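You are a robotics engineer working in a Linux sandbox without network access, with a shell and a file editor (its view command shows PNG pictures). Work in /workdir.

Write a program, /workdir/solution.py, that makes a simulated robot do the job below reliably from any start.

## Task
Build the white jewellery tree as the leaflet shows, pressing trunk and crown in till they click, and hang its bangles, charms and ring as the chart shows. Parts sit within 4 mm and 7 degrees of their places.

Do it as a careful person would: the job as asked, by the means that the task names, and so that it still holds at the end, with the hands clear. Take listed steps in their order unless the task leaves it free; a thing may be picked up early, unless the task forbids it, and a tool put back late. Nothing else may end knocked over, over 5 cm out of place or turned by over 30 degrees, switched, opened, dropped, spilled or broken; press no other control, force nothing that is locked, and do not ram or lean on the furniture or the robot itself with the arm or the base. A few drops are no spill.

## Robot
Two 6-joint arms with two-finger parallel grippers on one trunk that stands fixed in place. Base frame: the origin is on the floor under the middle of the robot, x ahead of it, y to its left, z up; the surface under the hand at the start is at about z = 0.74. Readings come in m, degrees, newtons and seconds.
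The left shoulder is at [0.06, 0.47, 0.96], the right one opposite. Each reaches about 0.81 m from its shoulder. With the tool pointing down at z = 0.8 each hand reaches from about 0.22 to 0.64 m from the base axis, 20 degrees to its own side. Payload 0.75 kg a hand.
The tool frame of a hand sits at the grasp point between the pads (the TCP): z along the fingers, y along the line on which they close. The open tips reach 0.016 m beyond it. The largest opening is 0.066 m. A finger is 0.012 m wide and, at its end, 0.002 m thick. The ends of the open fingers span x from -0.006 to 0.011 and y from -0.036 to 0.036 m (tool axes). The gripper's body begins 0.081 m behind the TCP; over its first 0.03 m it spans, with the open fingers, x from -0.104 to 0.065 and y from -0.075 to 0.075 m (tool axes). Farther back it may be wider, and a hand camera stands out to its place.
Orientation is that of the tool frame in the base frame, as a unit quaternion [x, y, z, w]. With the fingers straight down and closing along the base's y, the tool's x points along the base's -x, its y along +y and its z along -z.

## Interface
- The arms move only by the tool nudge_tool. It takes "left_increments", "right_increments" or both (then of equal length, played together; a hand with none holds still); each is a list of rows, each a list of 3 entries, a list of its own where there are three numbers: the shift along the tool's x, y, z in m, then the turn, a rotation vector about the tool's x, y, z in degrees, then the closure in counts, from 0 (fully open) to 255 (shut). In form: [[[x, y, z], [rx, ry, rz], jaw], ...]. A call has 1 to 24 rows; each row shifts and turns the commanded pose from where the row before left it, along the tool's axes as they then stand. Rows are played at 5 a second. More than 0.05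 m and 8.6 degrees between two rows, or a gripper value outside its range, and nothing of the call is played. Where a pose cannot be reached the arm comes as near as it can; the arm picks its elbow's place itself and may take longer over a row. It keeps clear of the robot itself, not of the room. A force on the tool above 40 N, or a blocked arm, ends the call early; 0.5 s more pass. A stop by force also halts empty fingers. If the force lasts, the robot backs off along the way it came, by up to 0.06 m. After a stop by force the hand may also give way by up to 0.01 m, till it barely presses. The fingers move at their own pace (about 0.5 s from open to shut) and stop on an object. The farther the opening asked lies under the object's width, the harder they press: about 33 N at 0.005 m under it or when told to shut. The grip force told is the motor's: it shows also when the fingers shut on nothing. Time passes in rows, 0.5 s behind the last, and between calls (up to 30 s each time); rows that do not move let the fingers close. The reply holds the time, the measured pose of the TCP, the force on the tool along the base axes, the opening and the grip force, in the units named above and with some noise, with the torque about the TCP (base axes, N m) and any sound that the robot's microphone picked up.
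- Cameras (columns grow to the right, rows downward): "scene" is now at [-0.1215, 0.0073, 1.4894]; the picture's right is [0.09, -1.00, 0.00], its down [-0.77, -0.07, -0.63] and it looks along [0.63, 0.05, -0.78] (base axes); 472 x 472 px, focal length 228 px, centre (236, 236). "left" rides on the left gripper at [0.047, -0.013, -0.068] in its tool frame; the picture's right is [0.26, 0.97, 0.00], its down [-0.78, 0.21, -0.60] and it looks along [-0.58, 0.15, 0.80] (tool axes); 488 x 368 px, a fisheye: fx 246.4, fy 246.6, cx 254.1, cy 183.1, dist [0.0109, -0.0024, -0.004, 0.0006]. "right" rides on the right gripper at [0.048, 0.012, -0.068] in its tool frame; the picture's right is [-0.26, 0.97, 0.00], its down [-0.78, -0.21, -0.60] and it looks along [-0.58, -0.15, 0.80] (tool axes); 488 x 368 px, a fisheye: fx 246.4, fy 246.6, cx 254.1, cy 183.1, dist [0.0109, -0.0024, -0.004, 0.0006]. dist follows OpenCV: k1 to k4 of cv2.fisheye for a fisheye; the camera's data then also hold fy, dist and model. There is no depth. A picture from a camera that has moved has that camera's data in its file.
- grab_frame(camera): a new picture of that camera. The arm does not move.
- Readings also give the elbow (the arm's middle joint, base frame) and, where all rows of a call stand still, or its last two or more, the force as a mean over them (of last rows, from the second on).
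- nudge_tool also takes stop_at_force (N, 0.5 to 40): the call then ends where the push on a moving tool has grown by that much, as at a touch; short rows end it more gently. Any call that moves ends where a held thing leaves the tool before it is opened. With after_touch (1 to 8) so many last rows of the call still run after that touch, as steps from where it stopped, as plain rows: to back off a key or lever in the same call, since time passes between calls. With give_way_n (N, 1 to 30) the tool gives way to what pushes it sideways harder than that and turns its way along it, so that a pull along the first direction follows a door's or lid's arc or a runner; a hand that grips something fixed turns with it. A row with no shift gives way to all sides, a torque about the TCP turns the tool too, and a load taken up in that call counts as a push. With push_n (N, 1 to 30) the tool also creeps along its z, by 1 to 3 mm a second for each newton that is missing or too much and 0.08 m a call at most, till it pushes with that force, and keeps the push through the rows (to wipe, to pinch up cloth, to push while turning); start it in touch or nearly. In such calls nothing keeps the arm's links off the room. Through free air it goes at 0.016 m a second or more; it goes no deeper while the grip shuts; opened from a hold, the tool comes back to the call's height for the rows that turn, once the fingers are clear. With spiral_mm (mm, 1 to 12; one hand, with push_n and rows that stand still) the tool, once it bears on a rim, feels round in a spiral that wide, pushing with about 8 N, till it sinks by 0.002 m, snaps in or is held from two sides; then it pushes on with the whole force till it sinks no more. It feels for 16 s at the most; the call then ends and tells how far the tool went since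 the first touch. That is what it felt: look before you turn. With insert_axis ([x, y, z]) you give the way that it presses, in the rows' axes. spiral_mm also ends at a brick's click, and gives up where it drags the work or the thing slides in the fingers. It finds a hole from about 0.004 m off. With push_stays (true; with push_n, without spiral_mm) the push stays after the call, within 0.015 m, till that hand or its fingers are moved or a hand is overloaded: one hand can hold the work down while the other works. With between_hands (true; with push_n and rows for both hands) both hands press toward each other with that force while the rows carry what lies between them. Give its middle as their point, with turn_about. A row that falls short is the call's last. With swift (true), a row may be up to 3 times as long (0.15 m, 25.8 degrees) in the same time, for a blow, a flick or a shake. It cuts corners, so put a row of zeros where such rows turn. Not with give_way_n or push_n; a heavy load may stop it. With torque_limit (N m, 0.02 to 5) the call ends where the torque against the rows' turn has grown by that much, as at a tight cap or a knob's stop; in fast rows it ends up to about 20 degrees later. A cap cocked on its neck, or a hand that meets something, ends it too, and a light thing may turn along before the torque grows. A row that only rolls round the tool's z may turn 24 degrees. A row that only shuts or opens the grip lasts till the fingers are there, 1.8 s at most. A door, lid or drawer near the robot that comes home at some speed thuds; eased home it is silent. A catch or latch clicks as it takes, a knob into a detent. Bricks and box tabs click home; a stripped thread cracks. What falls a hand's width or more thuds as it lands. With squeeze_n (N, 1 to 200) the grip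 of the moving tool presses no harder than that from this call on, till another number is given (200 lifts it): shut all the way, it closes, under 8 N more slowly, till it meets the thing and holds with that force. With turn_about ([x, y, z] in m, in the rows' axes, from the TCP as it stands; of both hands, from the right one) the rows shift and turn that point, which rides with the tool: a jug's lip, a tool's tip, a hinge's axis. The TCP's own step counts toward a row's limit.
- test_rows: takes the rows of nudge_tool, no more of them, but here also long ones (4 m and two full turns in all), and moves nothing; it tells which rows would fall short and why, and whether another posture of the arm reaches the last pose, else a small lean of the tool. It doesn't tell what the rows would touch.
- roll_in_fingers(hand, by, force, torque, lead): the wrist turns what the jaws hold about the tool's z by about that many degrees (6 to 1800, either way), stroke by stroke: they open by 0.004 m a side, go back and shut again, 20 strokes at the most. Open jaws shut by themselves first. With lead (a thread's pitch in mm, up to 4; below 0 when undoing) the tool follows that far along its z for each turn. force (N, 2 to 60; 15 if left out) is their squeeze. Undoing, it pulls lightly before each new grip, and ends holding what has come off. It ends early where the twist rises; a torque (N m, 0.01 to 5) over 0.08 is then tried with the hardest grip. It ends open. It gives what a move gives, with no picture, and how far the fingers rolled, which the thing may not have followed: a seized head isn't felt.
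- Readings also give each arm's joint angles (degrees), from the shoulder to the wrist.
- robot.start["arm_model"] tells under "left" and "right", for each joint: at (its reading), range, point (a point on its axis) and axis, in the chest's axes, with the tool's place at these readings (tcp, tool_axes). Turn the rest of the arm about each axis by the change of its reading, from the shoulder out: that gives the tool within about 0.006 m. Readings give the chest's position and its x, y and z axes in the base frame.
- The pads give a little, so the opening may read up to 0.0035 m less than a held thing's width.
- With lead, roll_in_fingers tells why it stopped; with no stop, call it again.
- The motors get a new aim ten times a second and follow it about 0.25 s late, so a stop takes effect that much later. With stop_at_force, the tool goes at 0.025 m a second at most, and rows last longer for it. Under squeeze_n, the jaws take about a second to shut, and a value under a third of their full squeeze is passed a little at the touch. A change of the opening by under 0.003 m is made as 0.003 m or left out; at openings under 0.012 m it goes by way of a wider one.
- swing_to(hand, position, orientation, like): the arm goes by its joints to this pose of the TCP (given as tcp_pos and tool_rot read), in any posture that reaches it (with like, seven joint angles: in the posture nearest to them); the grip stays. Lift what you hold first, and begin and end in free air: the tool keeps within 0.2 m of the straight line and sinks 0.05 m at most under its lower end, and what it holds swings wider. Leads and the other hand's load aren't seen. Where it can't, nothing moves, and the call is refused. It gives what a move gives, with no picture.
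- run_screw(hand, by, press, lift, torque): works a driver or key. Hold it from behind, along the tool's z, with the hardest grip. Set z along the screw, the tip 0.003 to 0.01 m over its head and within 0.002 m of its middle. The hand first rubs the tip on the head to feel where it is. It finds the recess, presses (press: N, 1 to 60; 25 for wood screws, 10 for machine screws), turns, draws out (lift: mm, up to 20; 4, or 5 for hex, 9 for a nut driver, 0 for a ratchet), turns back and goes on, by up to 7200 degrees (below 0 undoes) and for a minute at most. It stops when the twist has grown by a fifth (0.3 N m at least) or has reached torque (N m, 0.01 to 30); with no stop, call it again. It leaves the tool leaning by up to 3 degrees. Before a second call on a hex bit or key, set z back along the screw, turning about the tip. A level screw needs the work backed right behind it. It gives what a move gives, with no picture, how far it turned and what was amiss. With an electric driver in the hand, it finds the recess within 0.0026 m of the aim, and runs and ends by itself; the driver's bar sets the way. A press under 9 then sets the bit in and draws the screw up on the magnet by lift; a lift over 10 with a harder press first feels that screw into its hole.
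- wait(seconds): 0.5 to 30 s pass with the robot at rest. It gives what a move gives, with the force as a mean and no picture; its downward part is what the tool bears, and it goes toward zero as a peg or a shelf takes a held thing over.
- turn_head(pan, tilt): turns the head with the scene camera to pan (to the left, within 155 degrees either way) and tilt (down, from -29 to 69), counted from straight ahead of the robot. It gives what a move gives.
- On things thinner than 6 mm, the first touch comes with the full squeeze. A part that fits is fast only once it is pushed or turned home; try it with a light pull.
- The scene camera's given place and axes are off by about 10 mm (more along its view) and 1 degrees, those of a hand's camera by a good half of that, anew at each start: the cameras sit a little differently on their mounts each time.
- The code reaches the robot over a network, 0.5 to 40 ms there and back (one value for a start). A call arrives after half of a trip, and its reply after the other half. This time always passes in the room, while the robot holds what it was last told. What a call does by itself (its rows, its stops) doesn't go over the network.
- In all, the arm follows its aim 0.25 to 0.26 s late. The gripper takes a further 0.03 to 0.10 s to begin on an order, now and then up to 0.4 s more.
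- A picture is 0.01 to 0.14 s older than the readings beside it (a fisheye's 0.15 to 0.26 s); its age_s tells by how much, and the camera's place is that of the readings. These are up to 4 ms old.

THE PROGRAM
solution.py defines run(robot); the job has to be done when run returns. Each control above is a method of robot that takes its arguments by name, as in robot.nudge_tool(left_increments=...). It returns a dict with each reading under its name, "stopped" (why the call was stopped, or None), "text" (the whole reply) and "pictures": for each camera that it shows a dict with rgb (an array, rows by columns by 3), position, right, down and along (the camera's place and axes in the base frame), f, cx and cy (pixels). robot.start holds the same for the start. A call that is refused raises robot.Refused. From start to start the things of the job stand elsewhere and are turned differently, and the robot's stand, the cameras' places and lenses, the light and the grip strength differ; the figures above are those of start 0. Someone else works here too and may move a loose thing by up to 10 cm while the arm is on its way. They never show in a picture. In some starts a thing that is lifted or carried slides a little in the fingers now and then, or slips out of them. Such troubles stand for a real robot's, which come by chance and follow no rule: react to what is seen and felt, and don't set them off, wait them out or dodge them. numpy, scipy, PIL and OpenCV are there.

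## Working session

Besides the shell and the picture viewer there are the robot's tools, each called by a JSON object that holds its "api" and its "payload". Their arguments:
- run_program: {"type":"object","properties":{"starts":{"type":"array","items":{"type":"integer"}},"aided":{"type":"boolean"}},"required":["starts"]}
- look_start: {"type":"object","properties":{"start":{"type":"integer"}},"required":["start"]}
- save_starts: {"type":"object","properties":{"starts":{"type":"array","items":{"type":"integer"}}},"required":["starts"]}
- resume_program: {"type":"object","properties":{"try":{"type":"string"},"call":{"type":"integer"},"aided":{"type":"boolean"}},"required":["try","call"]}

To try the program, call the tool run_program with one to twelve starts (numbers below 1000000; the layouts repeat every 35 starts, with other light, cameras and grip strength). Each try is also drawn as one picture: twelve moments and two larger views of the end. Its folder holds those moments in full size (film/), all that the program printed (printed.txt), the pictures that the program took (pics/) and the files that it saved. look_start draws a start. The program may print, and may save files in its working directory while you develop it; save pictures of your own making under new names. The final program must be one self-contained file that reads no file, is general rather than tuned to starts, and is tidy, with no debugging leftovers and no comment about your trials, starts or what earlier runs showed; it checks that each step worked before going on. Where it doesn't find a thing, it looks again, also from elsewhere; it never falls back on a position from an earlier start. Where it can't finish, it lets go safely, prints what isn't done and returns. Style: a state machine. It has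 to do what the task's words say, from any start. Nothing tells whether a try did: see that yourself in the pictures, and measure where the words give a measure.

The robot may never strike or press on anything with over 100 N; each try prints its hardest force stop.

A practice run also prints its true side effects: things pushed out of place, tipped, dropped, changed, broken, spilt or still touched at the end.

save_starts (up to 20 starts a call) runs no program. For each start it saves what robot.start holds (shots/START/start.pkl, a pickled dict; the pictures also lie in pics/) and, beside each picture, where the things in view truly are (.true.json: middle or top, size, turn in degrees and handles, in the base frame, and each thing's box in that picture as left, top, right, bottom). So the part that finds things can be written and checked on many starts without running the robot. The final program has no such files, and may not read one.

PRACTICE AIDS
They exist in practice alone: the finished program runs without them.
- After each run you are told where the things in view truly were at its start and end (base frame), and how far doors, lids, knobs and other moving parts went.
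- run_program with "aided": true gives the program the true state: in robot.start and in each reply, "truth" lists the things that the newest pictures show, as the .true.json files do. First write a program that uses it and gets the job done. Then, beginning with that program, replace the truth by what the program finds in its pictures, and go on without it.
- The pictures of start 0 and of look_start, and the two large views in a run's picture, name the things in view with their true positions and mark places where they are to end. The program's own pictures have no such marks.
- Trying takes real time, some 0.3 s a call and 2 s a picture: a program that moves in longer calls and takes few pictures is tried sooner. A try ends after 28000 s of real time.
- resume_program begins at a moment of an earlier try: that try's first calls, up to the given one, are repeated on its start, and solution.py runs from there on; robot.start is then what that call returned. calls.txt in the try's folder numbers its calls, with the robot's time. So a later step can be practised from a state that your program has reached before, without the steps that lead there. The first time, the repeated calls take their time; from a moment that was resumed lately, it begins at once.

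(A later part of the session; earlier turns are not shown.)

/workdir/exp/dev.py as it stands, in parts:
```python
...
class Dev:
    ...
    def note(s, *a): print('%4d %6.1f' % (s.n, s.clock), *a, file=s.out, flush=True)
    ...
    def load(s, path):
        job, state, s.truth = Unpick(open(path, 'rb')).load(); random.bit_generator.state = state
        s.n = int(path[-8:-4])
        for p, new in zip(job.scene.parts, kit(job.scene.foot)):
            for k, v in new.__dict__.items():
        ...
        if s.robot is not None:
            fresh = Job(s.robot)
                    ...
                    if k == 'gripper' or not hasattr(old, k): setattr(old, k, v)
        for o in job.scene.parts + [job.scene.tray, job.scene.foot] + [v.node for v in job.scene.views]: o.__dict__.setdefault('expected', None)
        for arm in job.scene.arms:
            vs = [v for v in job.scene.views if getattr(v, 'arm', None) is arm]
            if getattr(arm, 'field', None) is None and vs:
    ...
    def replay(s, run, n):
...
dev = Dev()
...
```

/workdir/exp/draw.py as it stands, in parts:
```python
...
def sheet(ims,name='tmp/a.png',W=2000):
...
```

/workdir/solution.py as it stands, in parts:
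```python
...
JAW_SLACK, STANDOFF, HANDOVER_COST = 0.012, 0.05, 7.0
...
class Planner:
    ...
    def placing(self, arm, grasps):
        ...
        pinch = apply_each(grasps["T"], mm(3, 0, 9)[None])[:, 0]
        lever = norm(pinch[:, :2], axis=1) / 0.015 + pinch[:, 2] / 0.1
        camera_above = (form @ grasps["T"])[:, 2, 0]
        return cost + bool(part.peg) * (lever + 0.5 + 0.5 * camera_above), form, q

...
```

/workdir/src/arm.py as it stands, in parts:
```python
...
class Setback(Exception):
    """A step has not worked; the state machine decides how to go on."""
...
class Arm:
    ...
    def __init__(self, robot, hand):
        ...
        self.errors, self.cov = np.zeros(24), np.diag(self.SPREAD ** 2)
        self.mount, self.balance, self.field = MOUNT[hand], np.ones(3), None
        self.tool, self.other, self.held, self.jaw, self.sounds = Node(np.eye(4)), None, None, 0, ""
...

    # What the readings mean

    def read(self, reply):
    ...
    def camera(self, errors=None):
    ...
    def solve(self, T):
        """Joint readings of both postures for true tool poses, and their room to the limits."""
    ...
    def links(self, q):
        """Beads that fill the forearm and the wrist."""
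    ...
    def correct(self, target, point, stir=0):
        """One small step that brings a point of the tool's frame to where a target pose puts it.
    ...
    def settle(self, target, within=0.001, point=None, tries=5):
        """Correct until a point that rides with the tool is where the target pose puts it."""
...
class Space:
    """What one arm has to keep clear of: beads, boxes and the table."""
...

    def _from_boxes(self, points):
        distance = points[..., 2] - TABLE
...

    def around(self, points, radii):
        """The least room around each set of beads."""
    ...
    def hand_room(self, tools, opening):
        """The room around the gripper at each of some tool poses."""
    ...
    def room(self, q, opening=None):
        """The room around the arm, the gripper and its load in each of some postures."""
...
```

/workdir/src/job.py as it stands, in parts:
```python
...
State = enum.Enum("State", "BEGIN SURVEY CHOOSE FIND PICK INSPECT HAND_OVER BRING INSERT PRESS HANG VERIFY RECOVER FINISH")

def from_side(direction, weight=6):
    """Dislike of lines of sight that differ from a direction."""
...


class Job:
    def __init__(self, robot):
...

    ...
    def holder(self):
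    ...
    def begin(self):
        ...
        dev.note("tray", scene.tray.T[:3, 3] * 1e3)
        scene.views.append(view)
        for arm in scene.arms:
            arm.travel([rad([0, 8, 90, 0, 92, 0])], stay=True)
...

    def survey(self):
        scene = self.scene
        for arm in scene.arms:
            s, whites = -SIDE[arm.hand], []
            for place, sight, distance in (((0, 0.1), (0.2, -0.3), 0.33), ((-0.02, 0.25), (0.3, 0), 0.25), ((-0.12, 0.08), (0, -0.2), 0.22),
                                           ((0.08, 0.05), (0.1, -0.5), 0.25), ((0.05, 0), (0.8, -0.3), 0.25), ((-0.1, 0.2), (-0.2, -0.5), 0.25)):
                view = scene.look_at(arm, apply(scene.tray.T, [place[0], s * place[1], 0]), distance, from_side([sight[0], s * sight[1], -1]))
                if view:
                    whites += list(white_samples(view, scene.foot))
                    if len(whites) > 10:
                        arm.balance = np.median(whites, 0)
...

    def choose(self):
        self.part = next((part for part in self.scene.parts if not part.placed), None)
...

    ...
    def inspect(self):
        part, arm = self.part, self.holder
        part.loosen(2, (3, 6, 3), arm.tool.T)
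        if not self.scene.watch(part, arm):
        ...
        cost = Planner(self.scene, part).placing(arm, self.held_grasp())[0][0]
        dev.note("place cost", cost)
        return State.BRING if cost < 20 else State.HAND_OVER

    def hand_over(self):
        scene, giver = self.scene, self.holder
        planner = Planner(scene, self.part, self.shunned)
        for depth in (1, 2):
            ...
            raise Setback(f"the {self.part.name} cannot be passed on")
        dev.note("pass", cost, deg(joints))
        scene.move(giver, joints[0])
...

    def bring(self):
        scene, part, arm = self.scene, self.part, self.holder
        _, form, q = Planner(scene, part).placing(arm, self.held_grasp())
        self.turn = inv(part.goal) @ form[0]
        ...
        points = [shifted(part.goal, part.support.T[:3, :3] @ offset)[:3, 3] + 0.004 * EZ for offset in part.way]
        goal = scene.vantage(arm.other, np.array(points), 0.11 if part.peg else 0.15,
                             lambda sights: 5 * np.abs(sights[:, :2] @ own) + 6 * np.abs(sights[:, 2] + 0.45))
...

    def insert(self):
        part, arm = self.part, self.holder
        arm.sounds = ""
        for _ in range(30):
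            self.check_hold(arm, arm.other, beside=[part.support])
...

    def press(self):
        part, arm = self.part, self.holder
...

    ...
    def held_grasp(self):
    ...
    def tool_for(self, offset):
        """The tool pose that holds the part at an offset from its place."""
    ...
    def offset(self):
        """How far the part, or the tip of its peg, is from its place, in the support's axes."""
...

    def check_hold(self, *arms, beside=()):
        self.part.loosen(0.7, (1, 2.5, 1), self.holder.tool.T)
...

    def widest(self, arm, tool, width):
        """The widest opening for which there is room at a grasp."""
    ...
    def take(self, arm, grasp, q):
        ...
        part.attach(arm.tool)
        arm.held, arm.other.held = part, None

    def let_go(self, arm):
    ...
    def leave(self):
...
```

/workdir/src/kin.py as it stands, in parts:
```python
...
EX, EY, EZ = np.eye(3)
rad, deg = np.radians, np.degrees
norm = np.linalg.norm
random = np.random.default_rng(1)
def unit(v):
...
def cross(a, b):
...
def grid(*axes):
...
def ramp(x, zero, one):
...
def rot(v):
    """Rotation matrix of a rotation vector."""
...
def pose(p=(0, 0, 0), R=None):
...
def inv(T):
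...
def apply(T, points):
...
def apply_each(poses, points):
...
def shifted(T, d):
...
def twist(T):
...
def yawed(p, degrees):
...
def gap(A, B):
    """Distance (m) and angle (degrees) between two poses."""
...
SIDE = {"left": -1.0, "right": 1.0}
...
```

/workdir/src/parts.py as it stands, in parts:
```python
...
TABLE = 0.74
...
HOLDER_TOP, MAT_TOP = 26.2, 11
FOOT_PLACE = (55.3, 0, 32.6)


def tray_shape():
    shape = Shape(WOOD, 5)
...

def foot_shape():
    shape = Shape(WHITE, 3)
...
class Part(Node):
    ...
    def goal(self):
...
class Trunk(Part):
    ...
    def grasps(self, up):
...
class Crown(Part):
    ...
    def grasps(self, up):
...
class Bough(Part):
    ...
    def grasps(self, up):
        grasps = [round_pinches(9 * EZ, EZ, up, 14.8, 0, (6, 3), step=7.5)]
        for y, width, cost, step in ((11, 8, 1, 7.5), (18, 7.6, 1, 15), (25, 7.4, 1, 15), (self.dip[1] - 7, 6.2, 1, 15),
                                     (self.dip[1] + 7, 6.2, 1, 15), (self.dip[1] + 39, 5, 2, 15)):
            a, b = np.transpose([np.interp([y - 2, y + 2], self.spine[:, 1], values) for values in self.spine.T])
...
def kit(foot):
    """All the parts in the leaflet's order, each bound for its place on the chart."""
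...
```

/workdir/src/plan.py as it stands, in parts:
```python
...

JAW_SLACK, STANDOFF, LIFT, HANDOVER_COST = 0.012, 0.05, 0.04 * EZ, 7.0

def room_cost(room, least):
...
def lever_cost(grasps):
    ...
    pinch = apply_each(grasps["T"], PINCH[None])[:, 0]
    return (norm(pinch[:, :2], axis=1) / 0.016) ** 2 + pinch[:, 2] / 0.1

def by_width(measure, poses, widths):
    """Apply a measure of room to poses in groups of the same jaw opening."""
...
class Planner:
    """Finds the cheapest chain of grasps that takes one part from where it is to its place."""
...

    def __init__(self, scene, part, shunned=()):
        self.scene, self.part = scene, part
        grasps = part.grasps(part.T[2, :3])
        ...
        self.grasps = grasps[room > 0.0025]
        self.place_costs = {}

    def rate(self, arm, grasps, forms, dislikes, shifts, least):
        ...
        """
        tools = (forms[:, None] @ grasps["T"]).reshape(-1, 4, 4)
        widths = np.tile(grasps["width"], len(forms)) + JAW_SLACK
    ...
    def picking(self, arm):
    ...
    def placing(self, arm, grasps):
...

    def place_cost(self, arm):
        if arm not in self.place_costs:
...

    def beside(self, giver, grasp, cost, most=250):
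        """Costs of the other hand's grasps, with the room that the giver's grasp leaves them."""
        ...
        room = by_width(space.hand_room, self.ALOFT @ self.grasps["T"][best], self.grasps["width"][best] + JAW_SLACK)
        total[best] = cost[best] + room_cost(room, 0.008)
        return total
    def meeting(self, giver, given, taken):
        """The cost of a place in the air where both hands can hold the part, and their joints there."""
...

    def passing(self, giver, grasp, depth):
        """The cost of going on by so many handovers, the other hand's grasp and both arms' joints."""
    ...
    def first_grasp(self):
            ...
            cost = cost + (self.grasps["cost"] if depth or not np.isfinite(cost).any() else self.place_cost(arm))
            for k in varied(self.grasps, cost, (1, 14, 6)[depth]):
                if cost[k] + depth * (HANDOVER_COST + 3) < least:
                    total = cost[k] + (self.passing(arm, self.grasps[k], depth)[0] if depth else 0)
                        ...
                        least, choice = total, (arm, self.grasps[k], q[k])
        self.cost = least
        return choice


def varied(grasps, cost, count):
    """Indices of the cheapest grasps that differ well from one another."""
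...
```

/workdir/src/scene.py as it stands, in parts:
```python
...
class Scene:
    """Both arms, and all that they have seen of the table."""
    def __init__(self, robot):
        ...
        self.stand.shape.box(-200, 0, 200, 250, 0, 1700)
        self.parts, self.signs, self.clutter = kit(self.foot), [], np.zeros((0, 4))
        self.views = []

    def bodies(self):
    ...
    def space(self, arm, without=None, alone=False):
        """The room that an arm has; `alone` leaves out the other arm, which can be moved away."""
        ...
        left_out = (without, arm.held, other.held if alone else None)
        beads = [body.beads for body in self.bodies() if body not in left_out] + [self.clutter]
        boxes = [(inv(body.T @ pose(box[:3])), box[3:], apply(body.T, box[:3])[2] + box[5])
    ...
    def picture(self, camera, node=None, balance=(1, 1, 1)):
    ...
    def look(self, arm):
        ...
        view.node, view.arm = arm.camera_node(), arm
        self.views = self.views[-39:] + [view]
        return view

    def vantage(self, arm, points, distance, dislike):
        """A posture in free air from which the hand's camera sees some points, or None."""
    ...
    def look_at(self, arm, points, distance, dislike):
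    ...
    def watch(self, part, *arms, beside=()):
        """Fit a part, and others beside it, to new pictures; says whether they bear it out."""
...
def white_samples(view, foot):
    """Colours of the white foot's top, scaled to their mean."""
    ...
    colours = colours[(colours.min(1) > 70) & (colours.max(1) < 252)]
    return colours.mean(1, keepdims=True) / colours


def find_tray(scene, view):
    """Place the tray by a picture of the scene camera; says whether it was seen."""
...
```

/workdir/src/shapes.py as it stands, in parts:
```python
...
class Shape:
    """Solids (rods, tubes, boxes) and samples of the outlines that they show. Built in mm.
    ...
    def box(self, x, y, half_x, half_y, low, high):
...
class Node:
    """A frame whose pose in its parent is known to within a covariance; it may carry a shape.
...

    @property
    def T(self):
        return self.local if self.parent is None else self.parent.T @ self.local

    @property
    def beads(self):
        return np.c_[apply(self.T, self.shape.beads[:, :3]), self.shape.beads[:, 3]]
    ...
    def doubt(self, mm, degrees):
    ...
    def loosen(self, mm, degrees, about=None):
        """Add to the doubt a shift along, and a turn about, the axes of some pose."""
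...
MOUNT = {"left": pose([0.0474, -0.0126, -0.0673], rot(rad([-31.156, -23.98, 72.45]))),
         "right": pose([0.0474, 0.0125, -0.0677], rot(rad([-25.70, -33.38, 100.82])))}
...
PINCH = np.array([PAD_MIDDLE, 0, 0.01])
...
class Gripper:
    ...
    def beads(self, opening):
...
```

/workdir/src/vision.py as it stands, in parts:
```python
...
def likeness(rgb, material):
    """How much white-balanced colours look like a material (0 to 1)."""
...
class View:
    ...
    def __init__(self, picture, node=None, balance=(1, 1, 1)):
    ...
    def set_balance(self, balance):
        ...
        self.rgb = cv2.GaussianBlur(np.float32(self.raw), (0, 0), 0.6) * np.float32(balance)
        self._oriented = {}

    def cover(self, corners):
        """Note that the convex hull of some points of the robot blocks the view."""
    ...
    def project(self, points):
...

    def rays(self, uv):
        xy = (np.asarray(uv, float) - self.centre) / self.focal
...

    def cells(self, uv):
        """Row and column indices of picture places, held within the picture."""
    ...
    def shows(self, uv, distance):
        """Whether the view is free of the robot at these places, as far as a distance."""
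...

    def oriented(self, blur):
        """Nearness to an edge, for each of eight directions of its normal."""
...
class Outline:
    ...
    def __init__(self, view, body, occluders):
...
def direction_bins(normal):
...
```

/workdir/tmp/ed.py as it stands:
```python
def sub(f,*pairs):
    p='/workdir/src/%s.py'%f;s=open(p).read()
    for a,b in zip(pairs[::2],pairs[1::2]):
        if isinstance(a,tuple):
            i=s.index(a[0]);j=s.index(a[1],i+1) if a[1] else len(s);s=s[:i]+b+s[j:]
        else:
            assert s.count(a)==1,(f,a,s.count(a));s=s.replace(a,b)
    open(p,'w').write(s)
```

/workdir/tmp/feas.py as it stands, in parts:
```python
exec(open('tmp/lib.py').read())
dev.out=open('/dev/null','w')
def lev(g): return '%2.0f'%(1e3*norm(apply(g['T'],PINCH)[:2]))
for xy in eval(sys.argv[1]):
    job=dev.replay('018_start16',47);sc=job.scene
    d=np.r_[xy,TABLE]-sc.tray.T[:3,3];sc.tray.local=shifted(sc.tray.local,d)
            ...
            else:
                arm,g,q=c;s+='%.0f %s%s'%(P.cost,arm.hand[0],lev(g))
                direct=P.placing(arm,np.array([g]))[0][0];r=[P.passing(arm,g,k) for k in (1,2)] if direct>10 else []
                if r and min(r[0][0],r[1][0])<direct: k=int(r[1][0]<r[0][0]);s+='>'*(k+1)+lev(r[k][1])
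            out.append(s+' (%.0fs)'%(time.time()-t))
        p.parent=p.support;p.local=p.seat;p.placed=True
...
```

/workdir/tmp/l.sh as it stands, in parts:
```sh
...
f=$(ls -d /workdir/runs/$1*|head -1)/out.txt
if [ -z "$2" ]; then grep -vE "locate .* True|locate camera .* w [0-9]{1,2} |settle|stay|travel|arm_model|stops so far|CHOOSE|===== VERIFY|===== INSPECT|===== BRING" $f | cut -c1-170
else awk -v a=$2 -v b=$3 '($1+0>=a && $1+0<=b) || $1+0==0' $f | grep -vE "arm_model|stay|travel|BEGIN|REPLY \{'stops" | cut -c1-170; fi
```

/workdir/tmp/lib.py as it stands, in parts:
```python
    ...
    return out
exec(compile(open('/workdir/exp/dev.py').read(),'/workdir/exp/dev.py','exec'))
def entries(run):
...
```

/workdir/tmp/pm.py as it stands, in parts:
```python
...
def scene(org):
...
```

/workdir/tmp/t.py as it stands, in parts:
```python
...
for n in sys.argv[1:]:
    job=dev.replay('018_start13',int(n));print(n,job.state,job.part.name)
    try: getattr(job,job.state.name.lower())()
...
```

```bash
cd /workdir && python3 - <<'EOF'
import json,glob,collections
c=collections.defaultdict(list)
for s in range(35):
    T=json.load(open(glob.glob('/workdir/shots/%d/pics/*scene.true.json'%s)[0]));T=T if isinstance(T,list) else T['things']
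    y=[t for t in T if t['name'].startswith('yellow')][0]['centre'];c[(round(y[0]-.028,3),round(y[1]+.215,3))].append(s)
print(sorted(c.items()))
EOF
cat > tmp/t2.py <<'EOF'
exec(open('tmp/lib.py').read())
dev.out=open('/dev/null','w')
for xy in eval(sys.argv[1]):
    job=dev.replay('018_start16',47);sc=job.scene
    d=np.r_[xy,TABLE]-sc.tray.T[:3,3];sc.tray.local=shifted(sc.tray.local,d)
    for p in sc.parts: p.local=shifted(p.local,d)
    for p in sc.parts:
        if any(w in p.name for w in sys.argv[2:]):
            P=Planner(sc,p);L=(norm(apply_each(P.grasps['T'],PINCH[None])[:,0,:2],axis=1)*1e3/7).round()*7
            for arm in sc.arms:
                c=P.place_cost(arm);k=P.picking(arm)[0]
                print(xy,p.name,arm.hand,'place',{int(l):(round(c[L==l].min()),int(np.isfinite(c[L==l]).sum())) for l in np.unique(L) if np.isfinite(c[L==l]).any() and l<50},'pick',{int(l):round(k[L==l].min()) for l in np.unique(L) if np.isfinite(k[L==l]).any() and l<50})
        p.parent=p.support;p.local=p.seat;p.placed=True
EOF
python3 tmp/t2.py "[(.555,.05),(.555,-.1)]" bough | grep -v "place {} pick {}"
```

```text
[((0.405, -0.1), [12]), ((0.405, 0.05), [0]), ((0.455, -0.1), [34]), ((0.455, 0.0), [1, 9, 10, 14, 16, 17, 20, 23, 29, 31, 32]), ((0.455, 0.05), [6, 27]), ((0.505, -0.1), [24]), ((0.505, -0.05), [13, 19, 21, 28, 30]), ((0.505, 0.0), [2, 7, 11]), ((0.505, 0.05), [3, 4, 5, 18, 22, 25, 26, 33]), ((0.555, -0.05), [15]), ((0.555, 0.05), [8])]
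(0.555, 0.05) long right bough left place {} pick {0: 1, 14: 1, 21: 2, 28: 3}
(0.555, 0.05) long right bough right place {21: (6, 3)} pick {}
(0.555, 0.05) long left bough left place {0: (3, 4), 14: (5, 5), 21: (5, 6), 28: (5, 6)} pick {0: 1, 14: 1, 21: 2, 28: 3}
(0.555, 0.05) long left bough right place {21: (7, 5)} pick {}
(0.555, 0.05) medium right bough left place {0: (8, 1), 21: (5, 23), 28: (5, 26)} pick {0: 1, 14: 3, 21: 2, 28: 3}
(0.555, 0.05) medium right bough right place {0: (3, 37), 14: (5, 2), 21: (4, 21), 28: (5, 24)} pick {}
(0.555, 0.05) medium left bough left place {21: (5, 10), 28: (6, 20)} pick {0: 1, 14: 2, 21: 2, 28: 3}
(0.555, 0.05) short right bough left place {} pick {0: 1, 14: 1, 21: 2, 28: 3, 35: 6, 42: 6, 49: 11}
(0.555, 0.05) short right bough right place {42: (9, 8), 49: (16, 3)} pick {}
(0.555, 0.05) short left bough left place {0: (2, 35), 14: (4, 58), 21: (3, 10), 28: (4, 11), 35: (8, 27), 42: (8, 42), 49: (14, 29)} pick {0: 4, 14: 1, 21: 2, 28: 4, 35: 6, 42: 6, 49: 11}
(0.555, 0.05) short left bough right place {14: (4, 13), 35: (9, 8), 49: (15, 6)} pick {}
(0.555, -0.1) long right bough left place {} pick {0: 1, 14: 1, 21: 2, 28: 3}
(0.555, -0.1) long right bough right place {21: (5, 3)} pick {0: 2, 14: 2, 21: 3, 28: 4}
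(0.555, -0.1) long left bough left place {21: (6, 1), 28: (6, 2)} pick {0: 1, 14: 1, 21: 2, 28: 3}
(0.555, -0.1) long left bough right place {21: (5, 10)} pick {0: 3, 14: 3, 21: 4, 28: 5}
(0.555, -0.1) medium right bough left place {} pick {0: 1, 21: 2, 28: 3}
(0.555, -0.1) medium right bough right place {0: (2, 43), 14: (4, 2), 21: (4, 43), 28: (5, 47)} pick {}
(0.555, -0.1) medium left bough left place {21: (6, 4), 28: (8, 4)} pick {0: 2, 21: 2, 28: 3}
(0.555, -0.1) short right bough left place {} pick {0: 4, 14: 1, 21: 2, 28: 3, 35: 6, 42: 6, 49: 11}
(0.555, -0.1) short right bough right place {35: (8, 3), 42: (8, 13), 49: (14, 9)} pick {}
(0.555, -0.1) short left bough left place {0: (2, 20), 14: (5, 5), 21: (3, 5), 28: (4, 5), 42: (8, 30)} pick {14: 2, 35: 7, 42: 7, 49: 12}
(0.555, -0.1) short left bough right place {0: (5, 6), 14: (4, 70), 35: (8, 34), 42: (9, 10), 49: (14, 33)} pick {}
```

```bash
cd /workdir && cat > tmp/t3.py <<'EOF'
exec(open('tmp/lib.py').read())
dev.out=open('/dev/null','w')
job=dev.replay('018_start16',47);sc=job.scene
am=dev.robot.start['arm_model']['right'];print([j['range'] for j in am['joints']] if 'joints' in am else str(am)[:600])
d=np.r_[.555,.05,TABLE]-sc.tray.T[:3,3];sc.tray.local=shifted(sc.tray.local,d)
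for p in sc.parts: p.local=shifted(p.local,d)
for p in sc.parts:
    if p.name in('long right bough','short right bough'):
        P=Planner(sc,p);G=P.grasps;L=norm(apply_each(G['T'],PINCH[None])[:,0,:2],axis=1)*1e3;arm=sc.arms[1]
        T=p.goal@G['T'];q,room=arm.solve(T);k=room.argmax(1);q=q[np.arange(len(q)),k];room=room.max(1)
        sp=sc.space(arm,p,alone=True);ok=np.flatnonzero((room>0)&(L<27))
        hr=by_width(sp.hand_room,T[ok],G['width'][ok]+JAW_SLACK);lk=arm.links(q[ok]);lr=sp.around(lk[...,:3],lk[...,3])
        print(p.name,len(G),len(ok),(hr>.003).sum(),(lr>.003).sum(),((hr>.003)&(lr>.003)).sum())
        c=P.place_cost(arm)
        for i in np.argsort(-np.minimum(hr,lr))[:36:3]:
            j=ok[i];who=min(sc.bodies(),key=lambda b:Space(arm,b.beads,[]).hand_room(T[j][None],G['width'][j]+JAW_SLACK)[0] if len(b.shape.beads) and b is not p else 9)
            print('L %.0f'%L[j],T[j][:3,2],'xz %.1f'%T[j][2,0],deg(q[j]).round(),'%.0f %.0f'%(hr[i]*1e3,lr[i]*1e3),who.name,'%.1f'%c[j])
    p.parent=p.support;p.local=p.seat;p.placed=True
EOF
python3 tmp/t3.py
```

```text
{'at': [62.47, 30.98, 0.0, 44.58, 0.05, 105.13, 62.23], 'range': [[-175.0, 175.0], [-104.0, 70.0], [0.0, 0.0], [2.0, 178.0], [-175.0, 175.0], [-105.0, 126.0], [-175.0, 175.0]], 'point': [[0.06, -0.47, -0.0481], [0.06, -0.47, 0.0], [0.06, -0.47, 0.0], [0.155, -0.2878, 0.2265], [0.2445, -0.116, 0.2764], [0.2893, -0.0302, 0.3013], [0.2886, -0.0312, 0.1966]], 'axis': [[0.0, 0.0, 1.0], [-0.8867, 0.4623, 0.0], [0.0, 0.0, 0.0], [-0.8867, 0.4623, 0.0], [0.4477, 0.8587, 0.2493], [-0.8868, 0.4621, 0.0009], [-0.0064, -0.0103, -0.9999]], 'slides': [False, False, False, False, False, False, False], 'tcp': 
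long right bough 2689 16 5 14 3
L 18 [ 0.78  0.62 -0.06] xz -0.2 [ 38.  57.  72.   3. -36.  75.] 9 88 medium trunk 5.9
L 18 [ 0.77  0.56 -0.3 ] xz 0.2 [  40.   52.   70.   21.  -16. -118.] 3 129 medium trunk inf
L 18 [0.73 0.66 0.18] xz 0.3 [  38.   65.   66.   -3.  -53. -105.] -0 11 long trunk inf
L 18 [ 0.91  0.34 -0.25] xz -0.2 [  45.   56.   65. -117.   28. -156.] -1 121 medium trunk inf
L 18 [ 0.84  0.25 -0.49] xz -0.2 [ 45.  56.  55. -64.  28. 152.] -9 162 medium trunk inf
L 18 [ 0.91  0.01 -0.41] xz -0.3 [ 50.  66.  38. -67.  48. 152.] -15 149 medium trunk inf
short right bough 3307 87 0 68 0
L 11 [ 0.99  0.11 -0.11] xz -0.7 [ 51.  52.  52. -92.  44. 148.] -1 184 medium right bough inf
L 11 [ 0.66  0.68 -0.33] xz 0.6 [  37.   40.   64. -118.   -9.  -10.] -3 204 medium right bough inf
L 11 [ 0.85  0.38 -0.36] xz -0.6 [ 44.  43.  58. -59.  22. 117.] -3 188 medium right bough inf
L 11 [ 0.78  0.46 -0.43] xz 0.5 [ 43.  42.  57. -33.  20. -89.] -3 193 medium right bough inf
L 11 [ 0.95  0.11 -0.29] xz 0.7 [ 50.  52.  44. -70.  44. -53.] -5 185 crown inf
L 11 [ 0.98  0.2  -0.01] xz -0.7 [ 49.  50.  59.  71. -42. -15.] -7 186 medium right bough inf
L 11 [ 0.9   0.21 -0.37] xz -0.6 [ 48.  48.  48. -59.  38. 118.] -10 187 crown inf
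L 11 [ 0.84  0.29 -0.45] xz -0.6 [ 46.  46.  49. -45.  34. 104.] -11 191 crown inf
L 2 [0.44 0.75 0.5 ] xz 0.9 [ 34.  66.  52. 158.  62.  23.] -12 14 medium right bough inf
L 11 [ 0.82  0.2  -0.53] xz 0.5 [ 47.  53.  32. -36.  48. -83.] -13 199 crown inf
L 11 [ 0.75  0.29 -0.6 ] xz -0.5 [ 44.  52.  30. -23.  49.  85.] -13 27 crown inf
L 11 [ 0.71  0.69 -0.16] xz 0.6 [  38.   41.   71.  -22.  -14. -109.] -15 14 medium right bough inf
```

```bash
cd /workdir && cat > tmp/e.py <<'EOF'
exec(open('tmp/ed.py').read())
sub('plan','''    def __init__(self, scene, part, shunned=()):
        self.scene, self.part = scene, part''','''    def __init__(self, scene, part, shunned=(), lenience=0.0):
        self.scene, self.part, self.lenience = scene, part, lenience''',
'''        tools = (forms[:, None] @ grasps["T"]).reshape(-1, 4, 4)''','''        tools, least = (forms[:, None] @ grasps["T"]).reshape(-1, 4, 4), least - self.lenience''',
'room_cost(room, 0.008)','room_cost(room, max(0.008 - self.lenience, 0.005))',
'''            for k in varied(self.grasps, cost, (1, 14, 6)[depth]):
''','''            choices = varied(self.grasps, cost, (1, 8, 6)[depth])
            if depth == 1 and cost.min() + HANDOVER_COST + 3 < least:
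                choices += [self.beside(arm.other, self.grasps[k], cost).argmin()
                            for k in varied(self.grasps, self.place_cost(arm.other), 5)]
            for k in choices:
''','        self.cost = least\n','        dev.cost = least\n')
sub('job',('    def check_hold(self','    def widest'),'''    def check_hold(self, *arms, beside=(), slip=1):
        """Measure the part in the hand. It turns far more easily about the closing axis than across it."""
        part, pinch = self.part, self.holder.tool.T @ pose(PINCH)
        part.doubt(0, 0).loosen(slip, (1 + slip / 2, 3 * slip, 1 + slip / 2), pinch)
        part.expected = pinch @ pose(R=rot(cross(part.local[:3, :3] @ self.closing, EY))) @ inv(pinch) @ part.T
        for support in beside:
            support.loosen(0.1, 0.3 * (support is not self.scene.foot), support.T)
        if not self.scene.watch(part, *arms, beside=beside):
            raise Setback(f"the {part.name} is not seen in the hand")
        if np.trace(part.cov[3:, 3:]) < rad(0.7) ** 2:
            self.closing = part.local[1, :3]

''',
'''        arm.held, arm.other.held = part, None
''','''        arm.held, arm.other.held, self.closing = part, None, part.local[1, :3]
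''',
('        part.loosen(2, (3, 6, 3)','        dev.note("place cost"'),'''        self.check_hold(arm, slip=2)
        cost = Planner(self.scene, part, lenience=0.003).placing(arm, self.held_grasp())[0][0]
''','cost < 20','cost < 40',
'Planner(scene, part).placing','Planner(scene, part, lenience=0.003).placing',
'planner = Planner(scene, self.part, self.shunned)','planner = Planner(scene, self.part, self.shunned, 0.001)',
'''        goal = scene.vantage(arm.other, np.array(points), 0.11''','''        beads = part.beads[np.linspace(0, len(part.beads) - 1, 8).astype(int), :3]
        goal = scene.vantage(arm.other, np.vstack([np.resize(points, (12, 3)), beads]), 0.11''',
('        arm.sounds = ""\n        for _ in range(30)','    def press'),'''        arm.sounds, heights = "", []
        for _ in range(24):
            self.check_hold(arm, arm.other, beside=[part.support])
            *aside, height = self.offset()
            depth, tilt, tip = part.peg - height, gap(part.T, part.goal @ self.turn)[1], -part.peg * EZ
            dev.note("at", self.offset() * 1e3, "tilt %.1f" % tilt, arm.reply[arm.hand + "_contact_force"][2], arm.urge[1])
            heights = heights + [height] if depth > -0.001 else []
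            balks = sum(earlier - height < 0.0008 for earlier in heights[:-1])
            if norm(aside) < 0.003 and height < (0.009 if part.clicks else 0.001 + 0.0005 * min(balks, 3)):
                return State.PRESS if part.clicks else self.leave()
            if balks > 4:
                break
            if depth < -0.006 or norm(aside) > 0.003 or depth < 0.001 and (norm(aside) > 0.002 or tilt > 3):
                arm.settle(self.tool_for((part.peg + 0.0035) * EZ), 0.0013, apply(part.T, tip))
            else:
                stir = (0.0013 + 0.0003 * balks) * (0.0002 < depth < 0.003 or balks > 0)
                arm.correct(self.tool_for((height - (0.002 if depth < 0.003 else 0.003)) * EZ), apply(part.local, tip), stir)
        raise Setback(f"the {part.name} does not go in")

''')
EOF
python3 tmp/e.py; sed -i 's/P.cost/dev.cost/' tmp/feas.py; python3 tmp/feas.py "[(.505,.05),(.505,-.1),(.555,.05),(.555,-.05)]" bough &
cat > tmp/t4.py <<'EOF'
exec(open('tmp/lib.py').read())
ims=[]
for r in ('018_start13','018_start16','014_start6'):
    n=int(sorted(glob.glob('runs/%s/c0*.pkl'%r))[2][-8:-4]);sc=dev.replay(r,n).scene
    v=sc.views[0];ims.append(cv2.resize(v.raw[110:270,110:400,::-1],None,fx=2.25,fy=2.25,interpolation=cv2.INTER_CUBIC))
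    print(r,sc.tray.T[:3,3])
sheet(ims)
print([k for k in dev.truth])
EOF
python3 tmp/t4.py; wait; ls pics; grep -ho '"name": "[^"]*"' shots/*/pics/*.true.json | sort | uniq -c
```

```text
018_start13 [ 0.5  -0.08  0.74]
018_start16 [0.46 0.01 0.74]
014_start6 [0.45 0.06 0.74]
['long bough', 'purple resin bangle', 'teal resin bangle', 'medium bough', 'red resin bangle', 'yellow resin bangle', 'short bough', 'blue resin bangle', 'orange resin bangle', 'heart hoop charm', 'square hoop charm', 'ring spur', 'green resin ring']
(0.505, 0.05) loribo: 33 l 0>73 (2s) | lolebo: 6 l 0 (1s) | meribo: 18 l 0>25 (2s) | melebo: 7 l18 (1s) | shribo: 20 l 1>39 (2s) | shlebo: 6 l18 (1s)
(0.505, -0.1) loribo: 25 r 0>>87 (3s) | lolebo: 7 l 0 (1s) | meribo: 18 l25> 0 (2s) | melebo: 7 l18 (0s) | shribo: 23 l11>39 (1s) | shlebo: 16 l39 (1s)
(0.555, 0.05) loribo: 34 l 0>73 (2s) | lolebo: 6 l 0 (1s) | meribo: 19 l 2>25 (2s) | melebo: 7 l18 (0s) | shribo: 23 l 1>39 (1s) | shlebo: 6 l11 (0s)
(0.555, -0.05) loribo: 26 r 0>>87 (2s) | lolebo: 7 l 0 (1s) | meribo: 19 l25> 2 (1s) | melebo: 8 l18 (0s) | shribo: 23 l11>39 (1s) | shlebo: 15 l39 (0s)
    120 "name": "blue resin bangle"
    111 "name": "green resin ring"
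    117 "name": "heart hoop charm"
    240 "name": "long bough"
     21 "name": "long trunk piece"
    240 "name": "medium bough"
      3 "name": "medium trunk piece"
    120 "name": "orange resin bangle"
    120 "name": "purple resin bangle"
    120 "name": "red resin bangle"
    117 "name": "ring spur"
    240 "name": "short bough"
    111 "name": "square hoop charm"
    120 "name": "teal resin bangle"
    120 "name": "yellow resin bangle"
```

View /workdir/tmp/a.png

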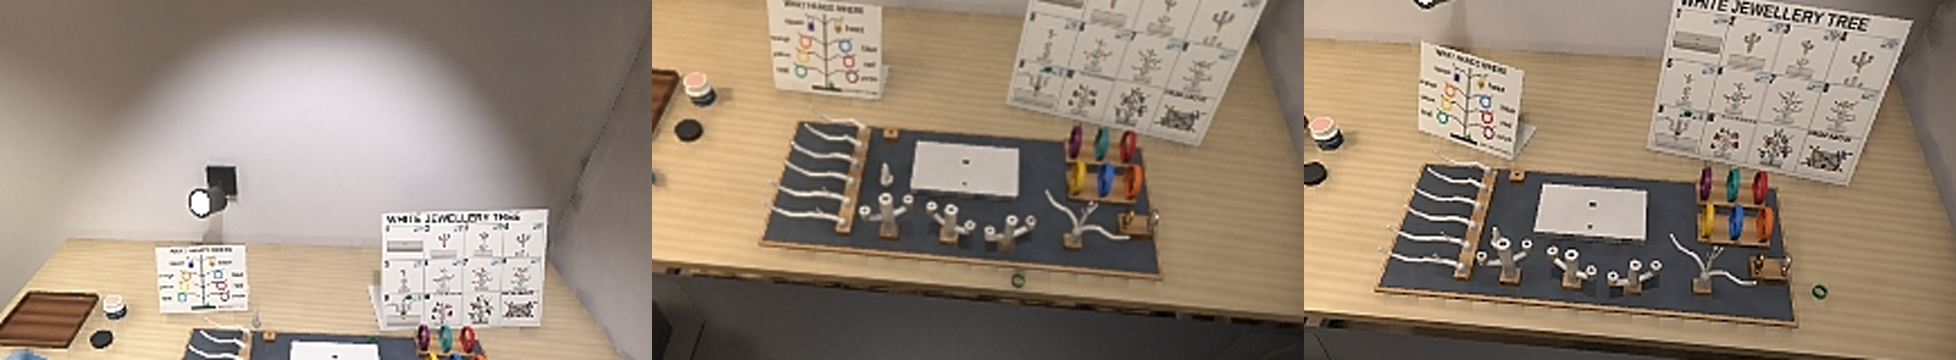

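```bash
cd /workdir && cat > tmp/e.py <<'EOF'
exec(open('tmp/ed.py').read())
sub('plan','''    return (norm(pinch[:, :2], axis=1) / 0.016) ** 2 + pinch[:, 2] / 0.1''','''    lever = norm(pinch[:, :2], axis=1)
    return (lever / 0.016) ** 2 + 20 * ramp(lever, 0.038, 0.07) + pinch[:, 2] / 0.1''',
'        self.place_costs = {}','        self.known = {}',
('    def place_cost(self, arm):','    def beside('),'''    def onward(self, arm, depth):
        """For each grasp of an arm, the cost of getting the part to its place by so many handovers."""
        if (arm, depth) not in self.known:
            if depth:
                cost, later = np.full(len(self.grasps), np.inf), self.onward(arm.other, depth - 1)
                for k in varied(self.grasps, later, 5):
                    mixed = self.grasps["cost"] + random.uniform(0, 3, len(cost))
                    cost = np.minimum(cost, self.beside(arm.other, self.grasps[k], mixed) + later[k] + HANDOVER_COST)
            else:
                cost = self.placing(arm, self.grasps)[0] + self.grasps["cost"]
            self.known[arm, depth] = cost
        return self.known[arm, depth]

''',
('    def passing(self','def varied'),'''    def passing(self, giver, grasp, depths=(1, 2, 3)):
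        """The cost of going on by handovers, the other hand's grasp and both arms' joints."""
        best = np.inf, None, None
        for depth in depths:
            if depth * HANDOVER_COST + 4 < best[0]:
                cost = self.beside(giver, grasp, self.onward(giver.other, depth - 1)) + HANDOVER_COST
                for k in varied(self.grasps, cost, 4):
                    if cost[k] + 2 < best[0]:
                        extra, *joints = self.meeting(giver, grasp, self.grasps[k])
                        best = min(best, (cost[k] + extra, self.grasps[k], joints), key=lambda plan: plan[0])
        return best

    def first_grasp(self):
        """The arm, grasp and joints with which to pick the part up, or None."""
        picks = {arm: self.picking(arm) for arm in self.scene.arms}
        least, choice = np.inf, None
        for depth, arm in itertools.product(range(4), picks):
            cost, q = picks[arm]
            if cost.min() + depth * HANDOVER_COST + 4 * bool(depth) >= least:
                continue
            cost = cost + (self.grasps["cost"] if depth else self.onward(arm, 0))
            later = self.onward(arm.other, depth - 1) + HANDOVER_COST + 2 if depth else np.zeros(1)
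            choices = varied(self.grasps, cost, 8 if depth else 1)
            if depth == 1:
                choices += [self.beside(arm.other, self.grasps[k], cost).argmin() for k in varied(self.grasps, later, 5)]
            for k in choices:
                if cost[k] + later.min() < least:
                    total = cost[k] + (self.passing(arm, self.grasps[k], [depth])[0] if depth else 0)
                    if total < least:
                        least, choice = total, (arm, self.grasps[k], q[k])
                        dev.cost = least, depth
        return choice


''','0.04 * EZ, 7.0','0.04 * EZ, 8.0')
sub('parts','(25, 7.4, 1, 15), (self.dip[1] - 7','(25, 7.4, 1, 15), (33, 7.0, 1, 15),\n                                     (self.dip[1] - 7',
', 6.2, 1, 15),\n                                     (self.dip[1] + 7',', 6.2, 1, 15), (self.dip[1] + 7')
sub('job',('        planner = Planner(scene, self.part, self.shunned, 0.001)','        dev.note("pass"'),'''        cost, grasp, joints = Planner(scene, self.part, self.shunned, 0.001).passing(giver, self.held_grasp()[0])
        if not joints:
            raise Setback(f"the {self.part.name} cannot be passed on")
''','cost < 40','cost < 25')
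EOF
python3 tmp/e.py; python3 - <<'EOF'
s=open('/workdir/tmp/feas.py').read()
i=s.index("                arm,g,q=c");j=s.index("            out.append")
s=s[:i]+"                arm,g,q=c;s+='%.0f %s%s'%(dev.cost[0],arm.hand[0],lev(g))+'>'*dev.cost[1]\n                if dev.cost[1]: s+=lev(P.passing(arm,g)[1])\n"+s[j:]
open('/workdir/tmp/feas.py','w').write(s)
EOF
python3 tmp/feas.py "[(.505,.05),(.505,-.1),(.555,.05),(.555,-.05)]" bough &
cat > tmp/t4.py <<'EOF'
exec(open('tmp/lib.py').read())
from scipy.optimize import least_squares
n=int(sorted(glob.glob('runs/014_start6/c0*.pkl'))[2][-8:-4]);sc=dev.replay('014_start6',n).scene;v=sc.views[0]
def corners(p):
    x,y,a,W,H,l=p;return apply(yawed([x,y,TABLE],a),[[0,W/2,0],[0,-W/2,0],[H*np.sin(rad(l)),-W/2,H*np.cos(rad(l))],[H*np.sin(rad(l)),W/2,H*np.cos(rad(l))]])
def score(p,b):
    C=corners(p);s=0
    for w in sc.views:
        for i in range(4):
            P=np.linspace(C[i],C[i-1],25);uv=w.project(P);d=np.gradient(uv,axis=0)
            s+=(w.oriented(b)[(direction_bins(d[:,::-1]*[1,-1]),)+w.cells(uv)]*w.shows(uv,.5)).sum()
    return s
ims=[]
for px in ([(1420,130),(1511,159),(1524,69),(1421,41)],[(1647,148),(1848,184),(1914,18)]):
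    uv=(np.array(px)-[1304,0])/2.25+110
    p=least_squares(lambda p:np.r_[(v.project(corners(p))[:len(uv)]-uv).ravel(),.02*(p[5]-15)],[.7,0,0,.2,.2,15]).x;print(p*[1e3,1e3,1,1e3,1e3,1])
    sd=np.array([.008,.008,2,.006,.006,3])
    for b in (6,6,4,4,2,2,2,1,1):
        c=p+sd*random.normal(size=(100,6));s=np.array([score(x,b) for x in c]);e=c[np.argsort(-s)[:10]];p=e.mean(0);sd=.6*e.std(0)+.3*sd
    print(p*[1e3,1e3,1,1e3,1e3,1],score(p,1))
EOF
python3 tmp/t4.py; wait
```

```text
[681.51 354.65 -17.8  234.3  182.59  29.41]
[682.71 355.35 -18.86 236.17 177.4   27.64] 223.70993
[ 675.62 -252.88   -8.97  422.51  304.58   29.39]
[ 674.46 -249.81  -10.28  418.57  278.78   29.35] 202.44756
(0.505, 0.05) loribo: 37 l18>>> 0 (4s) | lolebo: 6 l 0 (1s) | meribo: 19 l 0>25 (2s) | melebo: 7 l18 (1s) | shribo: 21 l 1>33 (2s) | shlebo: 6 l18 (1s)
(0.505, -0.1) loribo: 27 r 0>>87 (2s) | lolebo: 7 l 0 (1s) | meribo: 20 l33> 0 (1s) | melebo: 7 l18 (0s) | shribo: 25 l11>39 (1s) | shlebo: 14 l33 (1s)
(0.555, 0.05) loribo: 37 l18>>> 0 (2s) | lolebo: 6 l 0 (1s) | meribo: 20 l 2>25 (1s) | melebo: 7 l18 (1s) | shribo: 24 l 1>39 (1s) | shlebo: 6 l11 (1s)
(0.555, -0.05) loribo: 29 r 0>>87 (1s) | lolebo: 7 l 0 (1s) | meribo: 20 l33> 0 (1s) | melebo: 8 l18 (0s) | shribo: 25 l11>39 (1s) | shlebo: 13 l33 (0s)
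```

```bash
cd /workdir && echo "kin shapes vision parts arm scene find plan job" > src/ORDER && cat > tmp/e.py <<'EOF'
exec(open('tmp/ed.py').read())
s=open('src/scene.py').read();i=s.index('def find_tray');tail=s[i:];open('src/scene.py','w').write(s[:i].rstrip()+'\n')
open('src/find.py','w').write('''

# ----------------------------------------------------------- finding things

WORKTOP = np.array([[0.22, -0.56], [0.78, 0.42]])


'''+tail+'''

def find_signs(scene, view):
    """Place the leaflet and the chart, white cards on the wooden table, by a picture of the scene camera."""
    places = grid(scene.tray.T[0, 3] + np.arange(0.15, 0.5, 0.008), np.arange(-0.6, 0.7, 0.01), [TABLE])
    white = view.tint(WHITE)
    for width, height in SIGNS:
        border = np.array([(0, y, 1, 0) for y in np.linspace(-0.45, 0.45, 12)]
                          + [(up, side / 2, 0, -side) for up in np.linspace(0.1, 0.7, 6) for side in (1, -1)])
        inside, outside = [(border[:, :2] * [height, width] + inset * border[:, 2:]) @ [SIGN_UP, EY] / 1e3 for inset in (8, -10)]
        best = []
        for turn in range(-40, 41, 4):
            shares = [white[view.cells(view.project(places[:, None] + apply(yawed(0, turn), points)))] for points in (inside, outside)]
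            scores = (shares[0] * (1 - shares[1])).mean(1)
            for other in scene.signs:
                scores[np.abs(places[:, 1] - other.T[1, 3]) < 0.28] = 0
            best.append((scores.max(), yawed(places[scores.argmax()], turn)))
        scene.signs.append(Node(max(best, key=lambda each: each[0])[1], sign_shape(width, height)))
        dev.note("sign", max(b[0] for b in best), twist(scene.signs[-1].T) * U)


def scan(scene, corners, distance):
    """Look at a stretch of the table till each place has been seen from several sides; gives the views."""
    points = grid(*[np.linspace(low, high, 2 + int((high - low) / 0.04)) for low, high in np.transpose(corners)], [TABLE + 0.035])
    points = points[scene.space(scene.arms[0], alone=True).from_boxes(points) > 0]
    near, need, views = norm(points[:, None] - points, axis=2) < 0.13, np.full(len(points), 3.0), []
    for arm in scene.arms:
        own = SIDE[arm.hand] * (points[:, 1] - scene.foot.T[1, 3]) <= 0
        while (near @ (own * need)).max() > 6:
            wanted = near[(near @ (own * need ** 2)).argmax()] & (need > 0)
            middle = points[wanted].mean(0)
            earlier = [unit(middle - view.eye) for view in views if view.sees(middle, 1.6 * distance)]
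            view = scene.look_at(arm, points[wanted], distance, lambda sights: 8 * np.abs(sights[:, 2] + 0.9) + sum(
                4 * ramp(norm(sights - sight, axis=1), 0.7, 0) for sight in earlier))
            views += [view] if view else []
            need = np.maximum(need - np.maximum(view.sees(points, 1.6 * distance) if view else 0, 0.5 * wanted), 0)
    for view in views:
        view.set_balance(view.arm.balance)
    return views
''')
a=open('src/arm.py').read().replace('_from_boxes','from_boxes');open('src/arm.py','w').write(a)
sub('arm','self.mount, self.balance, self.field = MOUNT[hand], np.ones(3), None','self.mount, self.field, self.whites = MOUNT[hand], None, [np.ones(3)] * 3',
'    # What the readings mean\n','''    @property
    def balance(self):
        return np.median(self.whites, 0)

    # What the readings mean
''')
sub('parts','FOOT_PLACE = (55.3, 0, 32.6)\n','''FOOT_PLACE = (55.3, 0, 32.6)
# Width and height of the leaflet and of the chart, and the way that they lean.
SIGNS, SIGN_UP = ((420, 297), (236, 180)), unit([0.48, 0, 0.88])
''','def foot_shape():','''def sign_shape(width, height):
    shape = Shape()
    back, _, top = height * SIGN_UP
    for s in np.arange(6) / 6:
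        shape.box((1 + s) * back / 2 + 10, 0, (1 - s) * back / 2 + 10, width / 2 + 5, s * top, (s + 1 / 6) * top)
    return shape


def foot_shape():''')
sub('vision','''        self._oriented = {}

''','''        self._oriented, self._tints = {}, {}

    @property
    def eye(self):
        return self.node.T[:3, 3]

    def tint(self, material):
        if material not in self._tints:
            self._tints[material] = likeness(self.rgb, material)
        return self._tints[material]

''',('    def rays(self, uv):','    def cells'),'',
'    def oriented(self, blur):','''    def sees(self, points, farthest):
        distance = norm(points - self.eye, axis=-1)
        return self.shows(self.project(points), distance) & (distance < farthest)

    def oriented(self, blur):''')
sub('scene','''        self.views = self.views[-39:] + [view]
''','''        if len(arm.whites) < 150:
            arm.whites += white_samples(view, self.foot)
''','        self.views = []\n','','return colours.mean(1, keepdims=True) / colours','return list(colours.mean(1, keepdims=True) / colours)',
'self.parts, self.signs, self.clutter = kit(self.foot), [], np.zeros((0, 4))','self.parts, self.signs = kit(self.foot), []',
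' + [self.clutter]','')
sub('job','''        scene.views.append(view)
''','''        view.set_balance(np.median(white_samples(view, scene.foot) + [np.ones(3)], 0))
        find_signs(scene, view)
        dev.job = self; self.scene_view = view
''',('    def survey(self):','    def choose'),'''    def survey(self):
        scene = self.scene
        for part in scene.parts:
            if part.slot is not None:
                part.parent, part.local, part.found = scene.tray, part.slot, True
        self.views = scan(scene, WORKTOP, 0.26)
        dev.note("views", len(self.views), [arm.balance for arm in scene.arms])
        return State.CHOOSE

''',('def from_side','class Job'),'')
EOF
python3 tmp/e.py; python3 - <<'EOF'
s=open('/workdir/exp/dev.py').read()
s=s.replace("[v.node for v in job.scene.views]","[v.node for v in getattr(job.scene, 'views', [])]").replace("vs = [v for v in job.scene.views if","""if 'balance' in arm.__dict__: arm.whites = [arm.__dict__.pop('balance')] * 200
            vs = [v for v in getattr(job.scene, 'views', []) if""")
open('/workdir/exp/dev.py','w').write(s)
EOF
cat > tmp/t4.py <<'EOF'
exec(open('tmp/lib.py').read())
class R: pass
ims=[];dev.out=open('/dev/null','w')
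for s in list(range(0,35,2))+[70,71]:
    r=R();r.start=pickle.load(open('shots/%d/start.pkl'%s,'rb'));r.grab_frame=lambda camera:r.start
    sc=Scene(r);v=sc.picture('scene');ok=find_tray(sc,v);v.set_balance(np.median(white_samples(v,sc.foot)+[np.ones(3)],0));find_signs(sc,v)
    im=v.raw[...,::-1].copy()
    for g,(W,H) in zip(sc.signs,SIGNS): cv2.polylines(im,[np.int32(v.project(apply(g.T,np.array([[0,W/2],[0,-W/2],[H,-W/2],[H,W/2]])@[SIGN_UP,EY]/1e3)).round())],True,(0,255,0))
    c=v.project(np.array([.72,0,.8]));ims.append(cv2.resize(cv2.getRectSubPix(im,(280,120),tuple(c)),None,fx=1.4,fy=1.4))
sheet(ims)
EOF
python3 tmp/t4.py; ./mk.py "stop=state=='CHOOSE'"
```

```text
2204 lines
```

View /workdir/tmp/a.png

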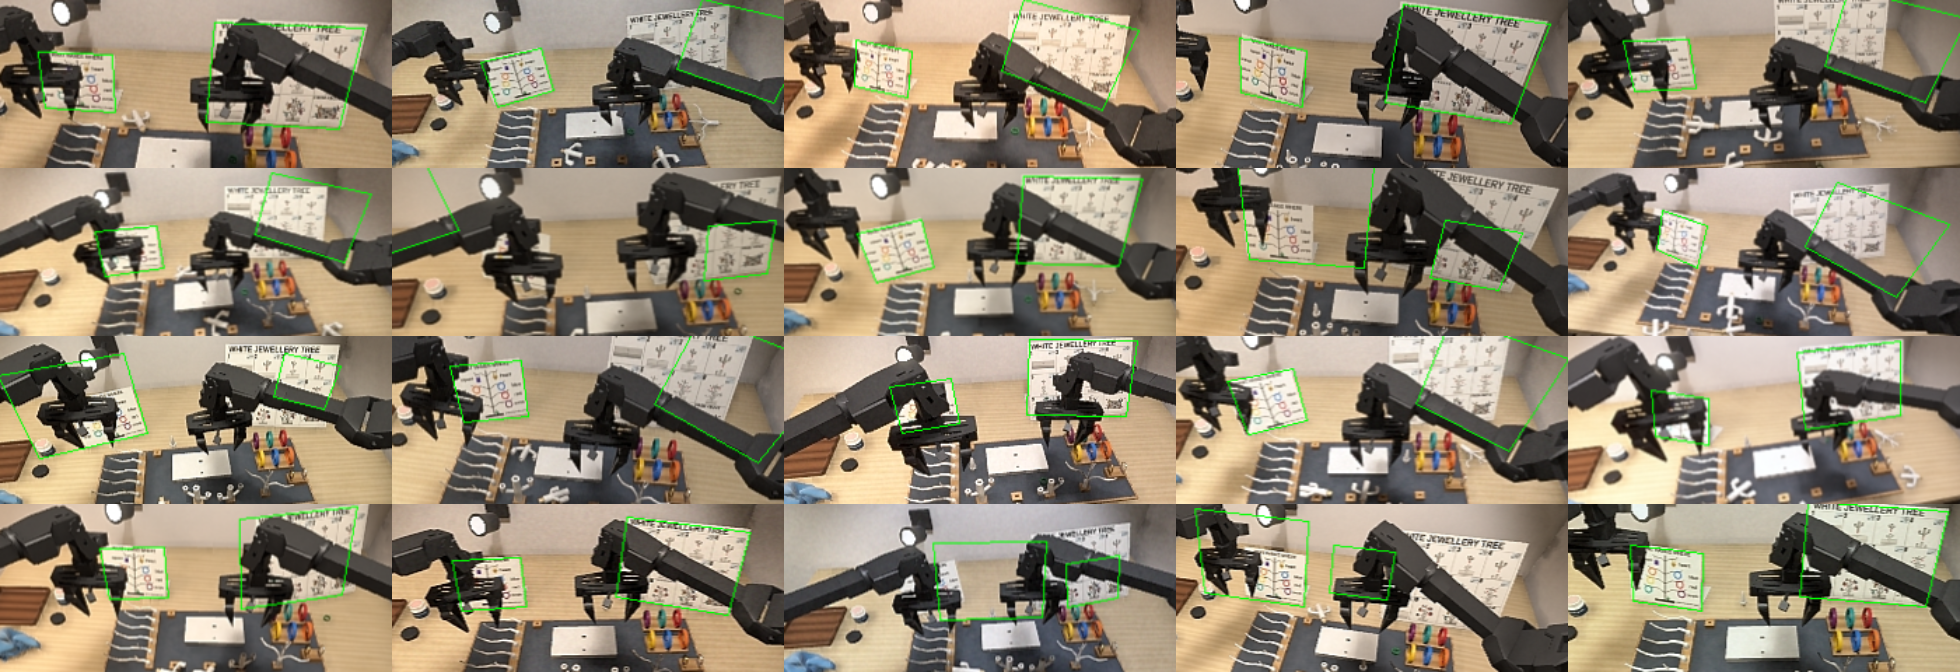

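```bash
cd /workdir && cat > tmp/e.py <<'EOF'
exec(open('tmp/ed.py').read())
sub('find','    white = view.tint(WHITE)\n','',
('            shares = [white[','            for other in'),'''            scores = np.prod([view.tint(material)[view.cells(view.project(places[:, None] + apply(yawed(0, turn), points)))]
                              for material, points in ((WHITE, inside), (WOOD, outside))], 0).mean(1)
''')
EOF
python3 tmp/e.py; ./mk.py "stop=state=='CHOOSE'"
```

```text
2203 lines
```

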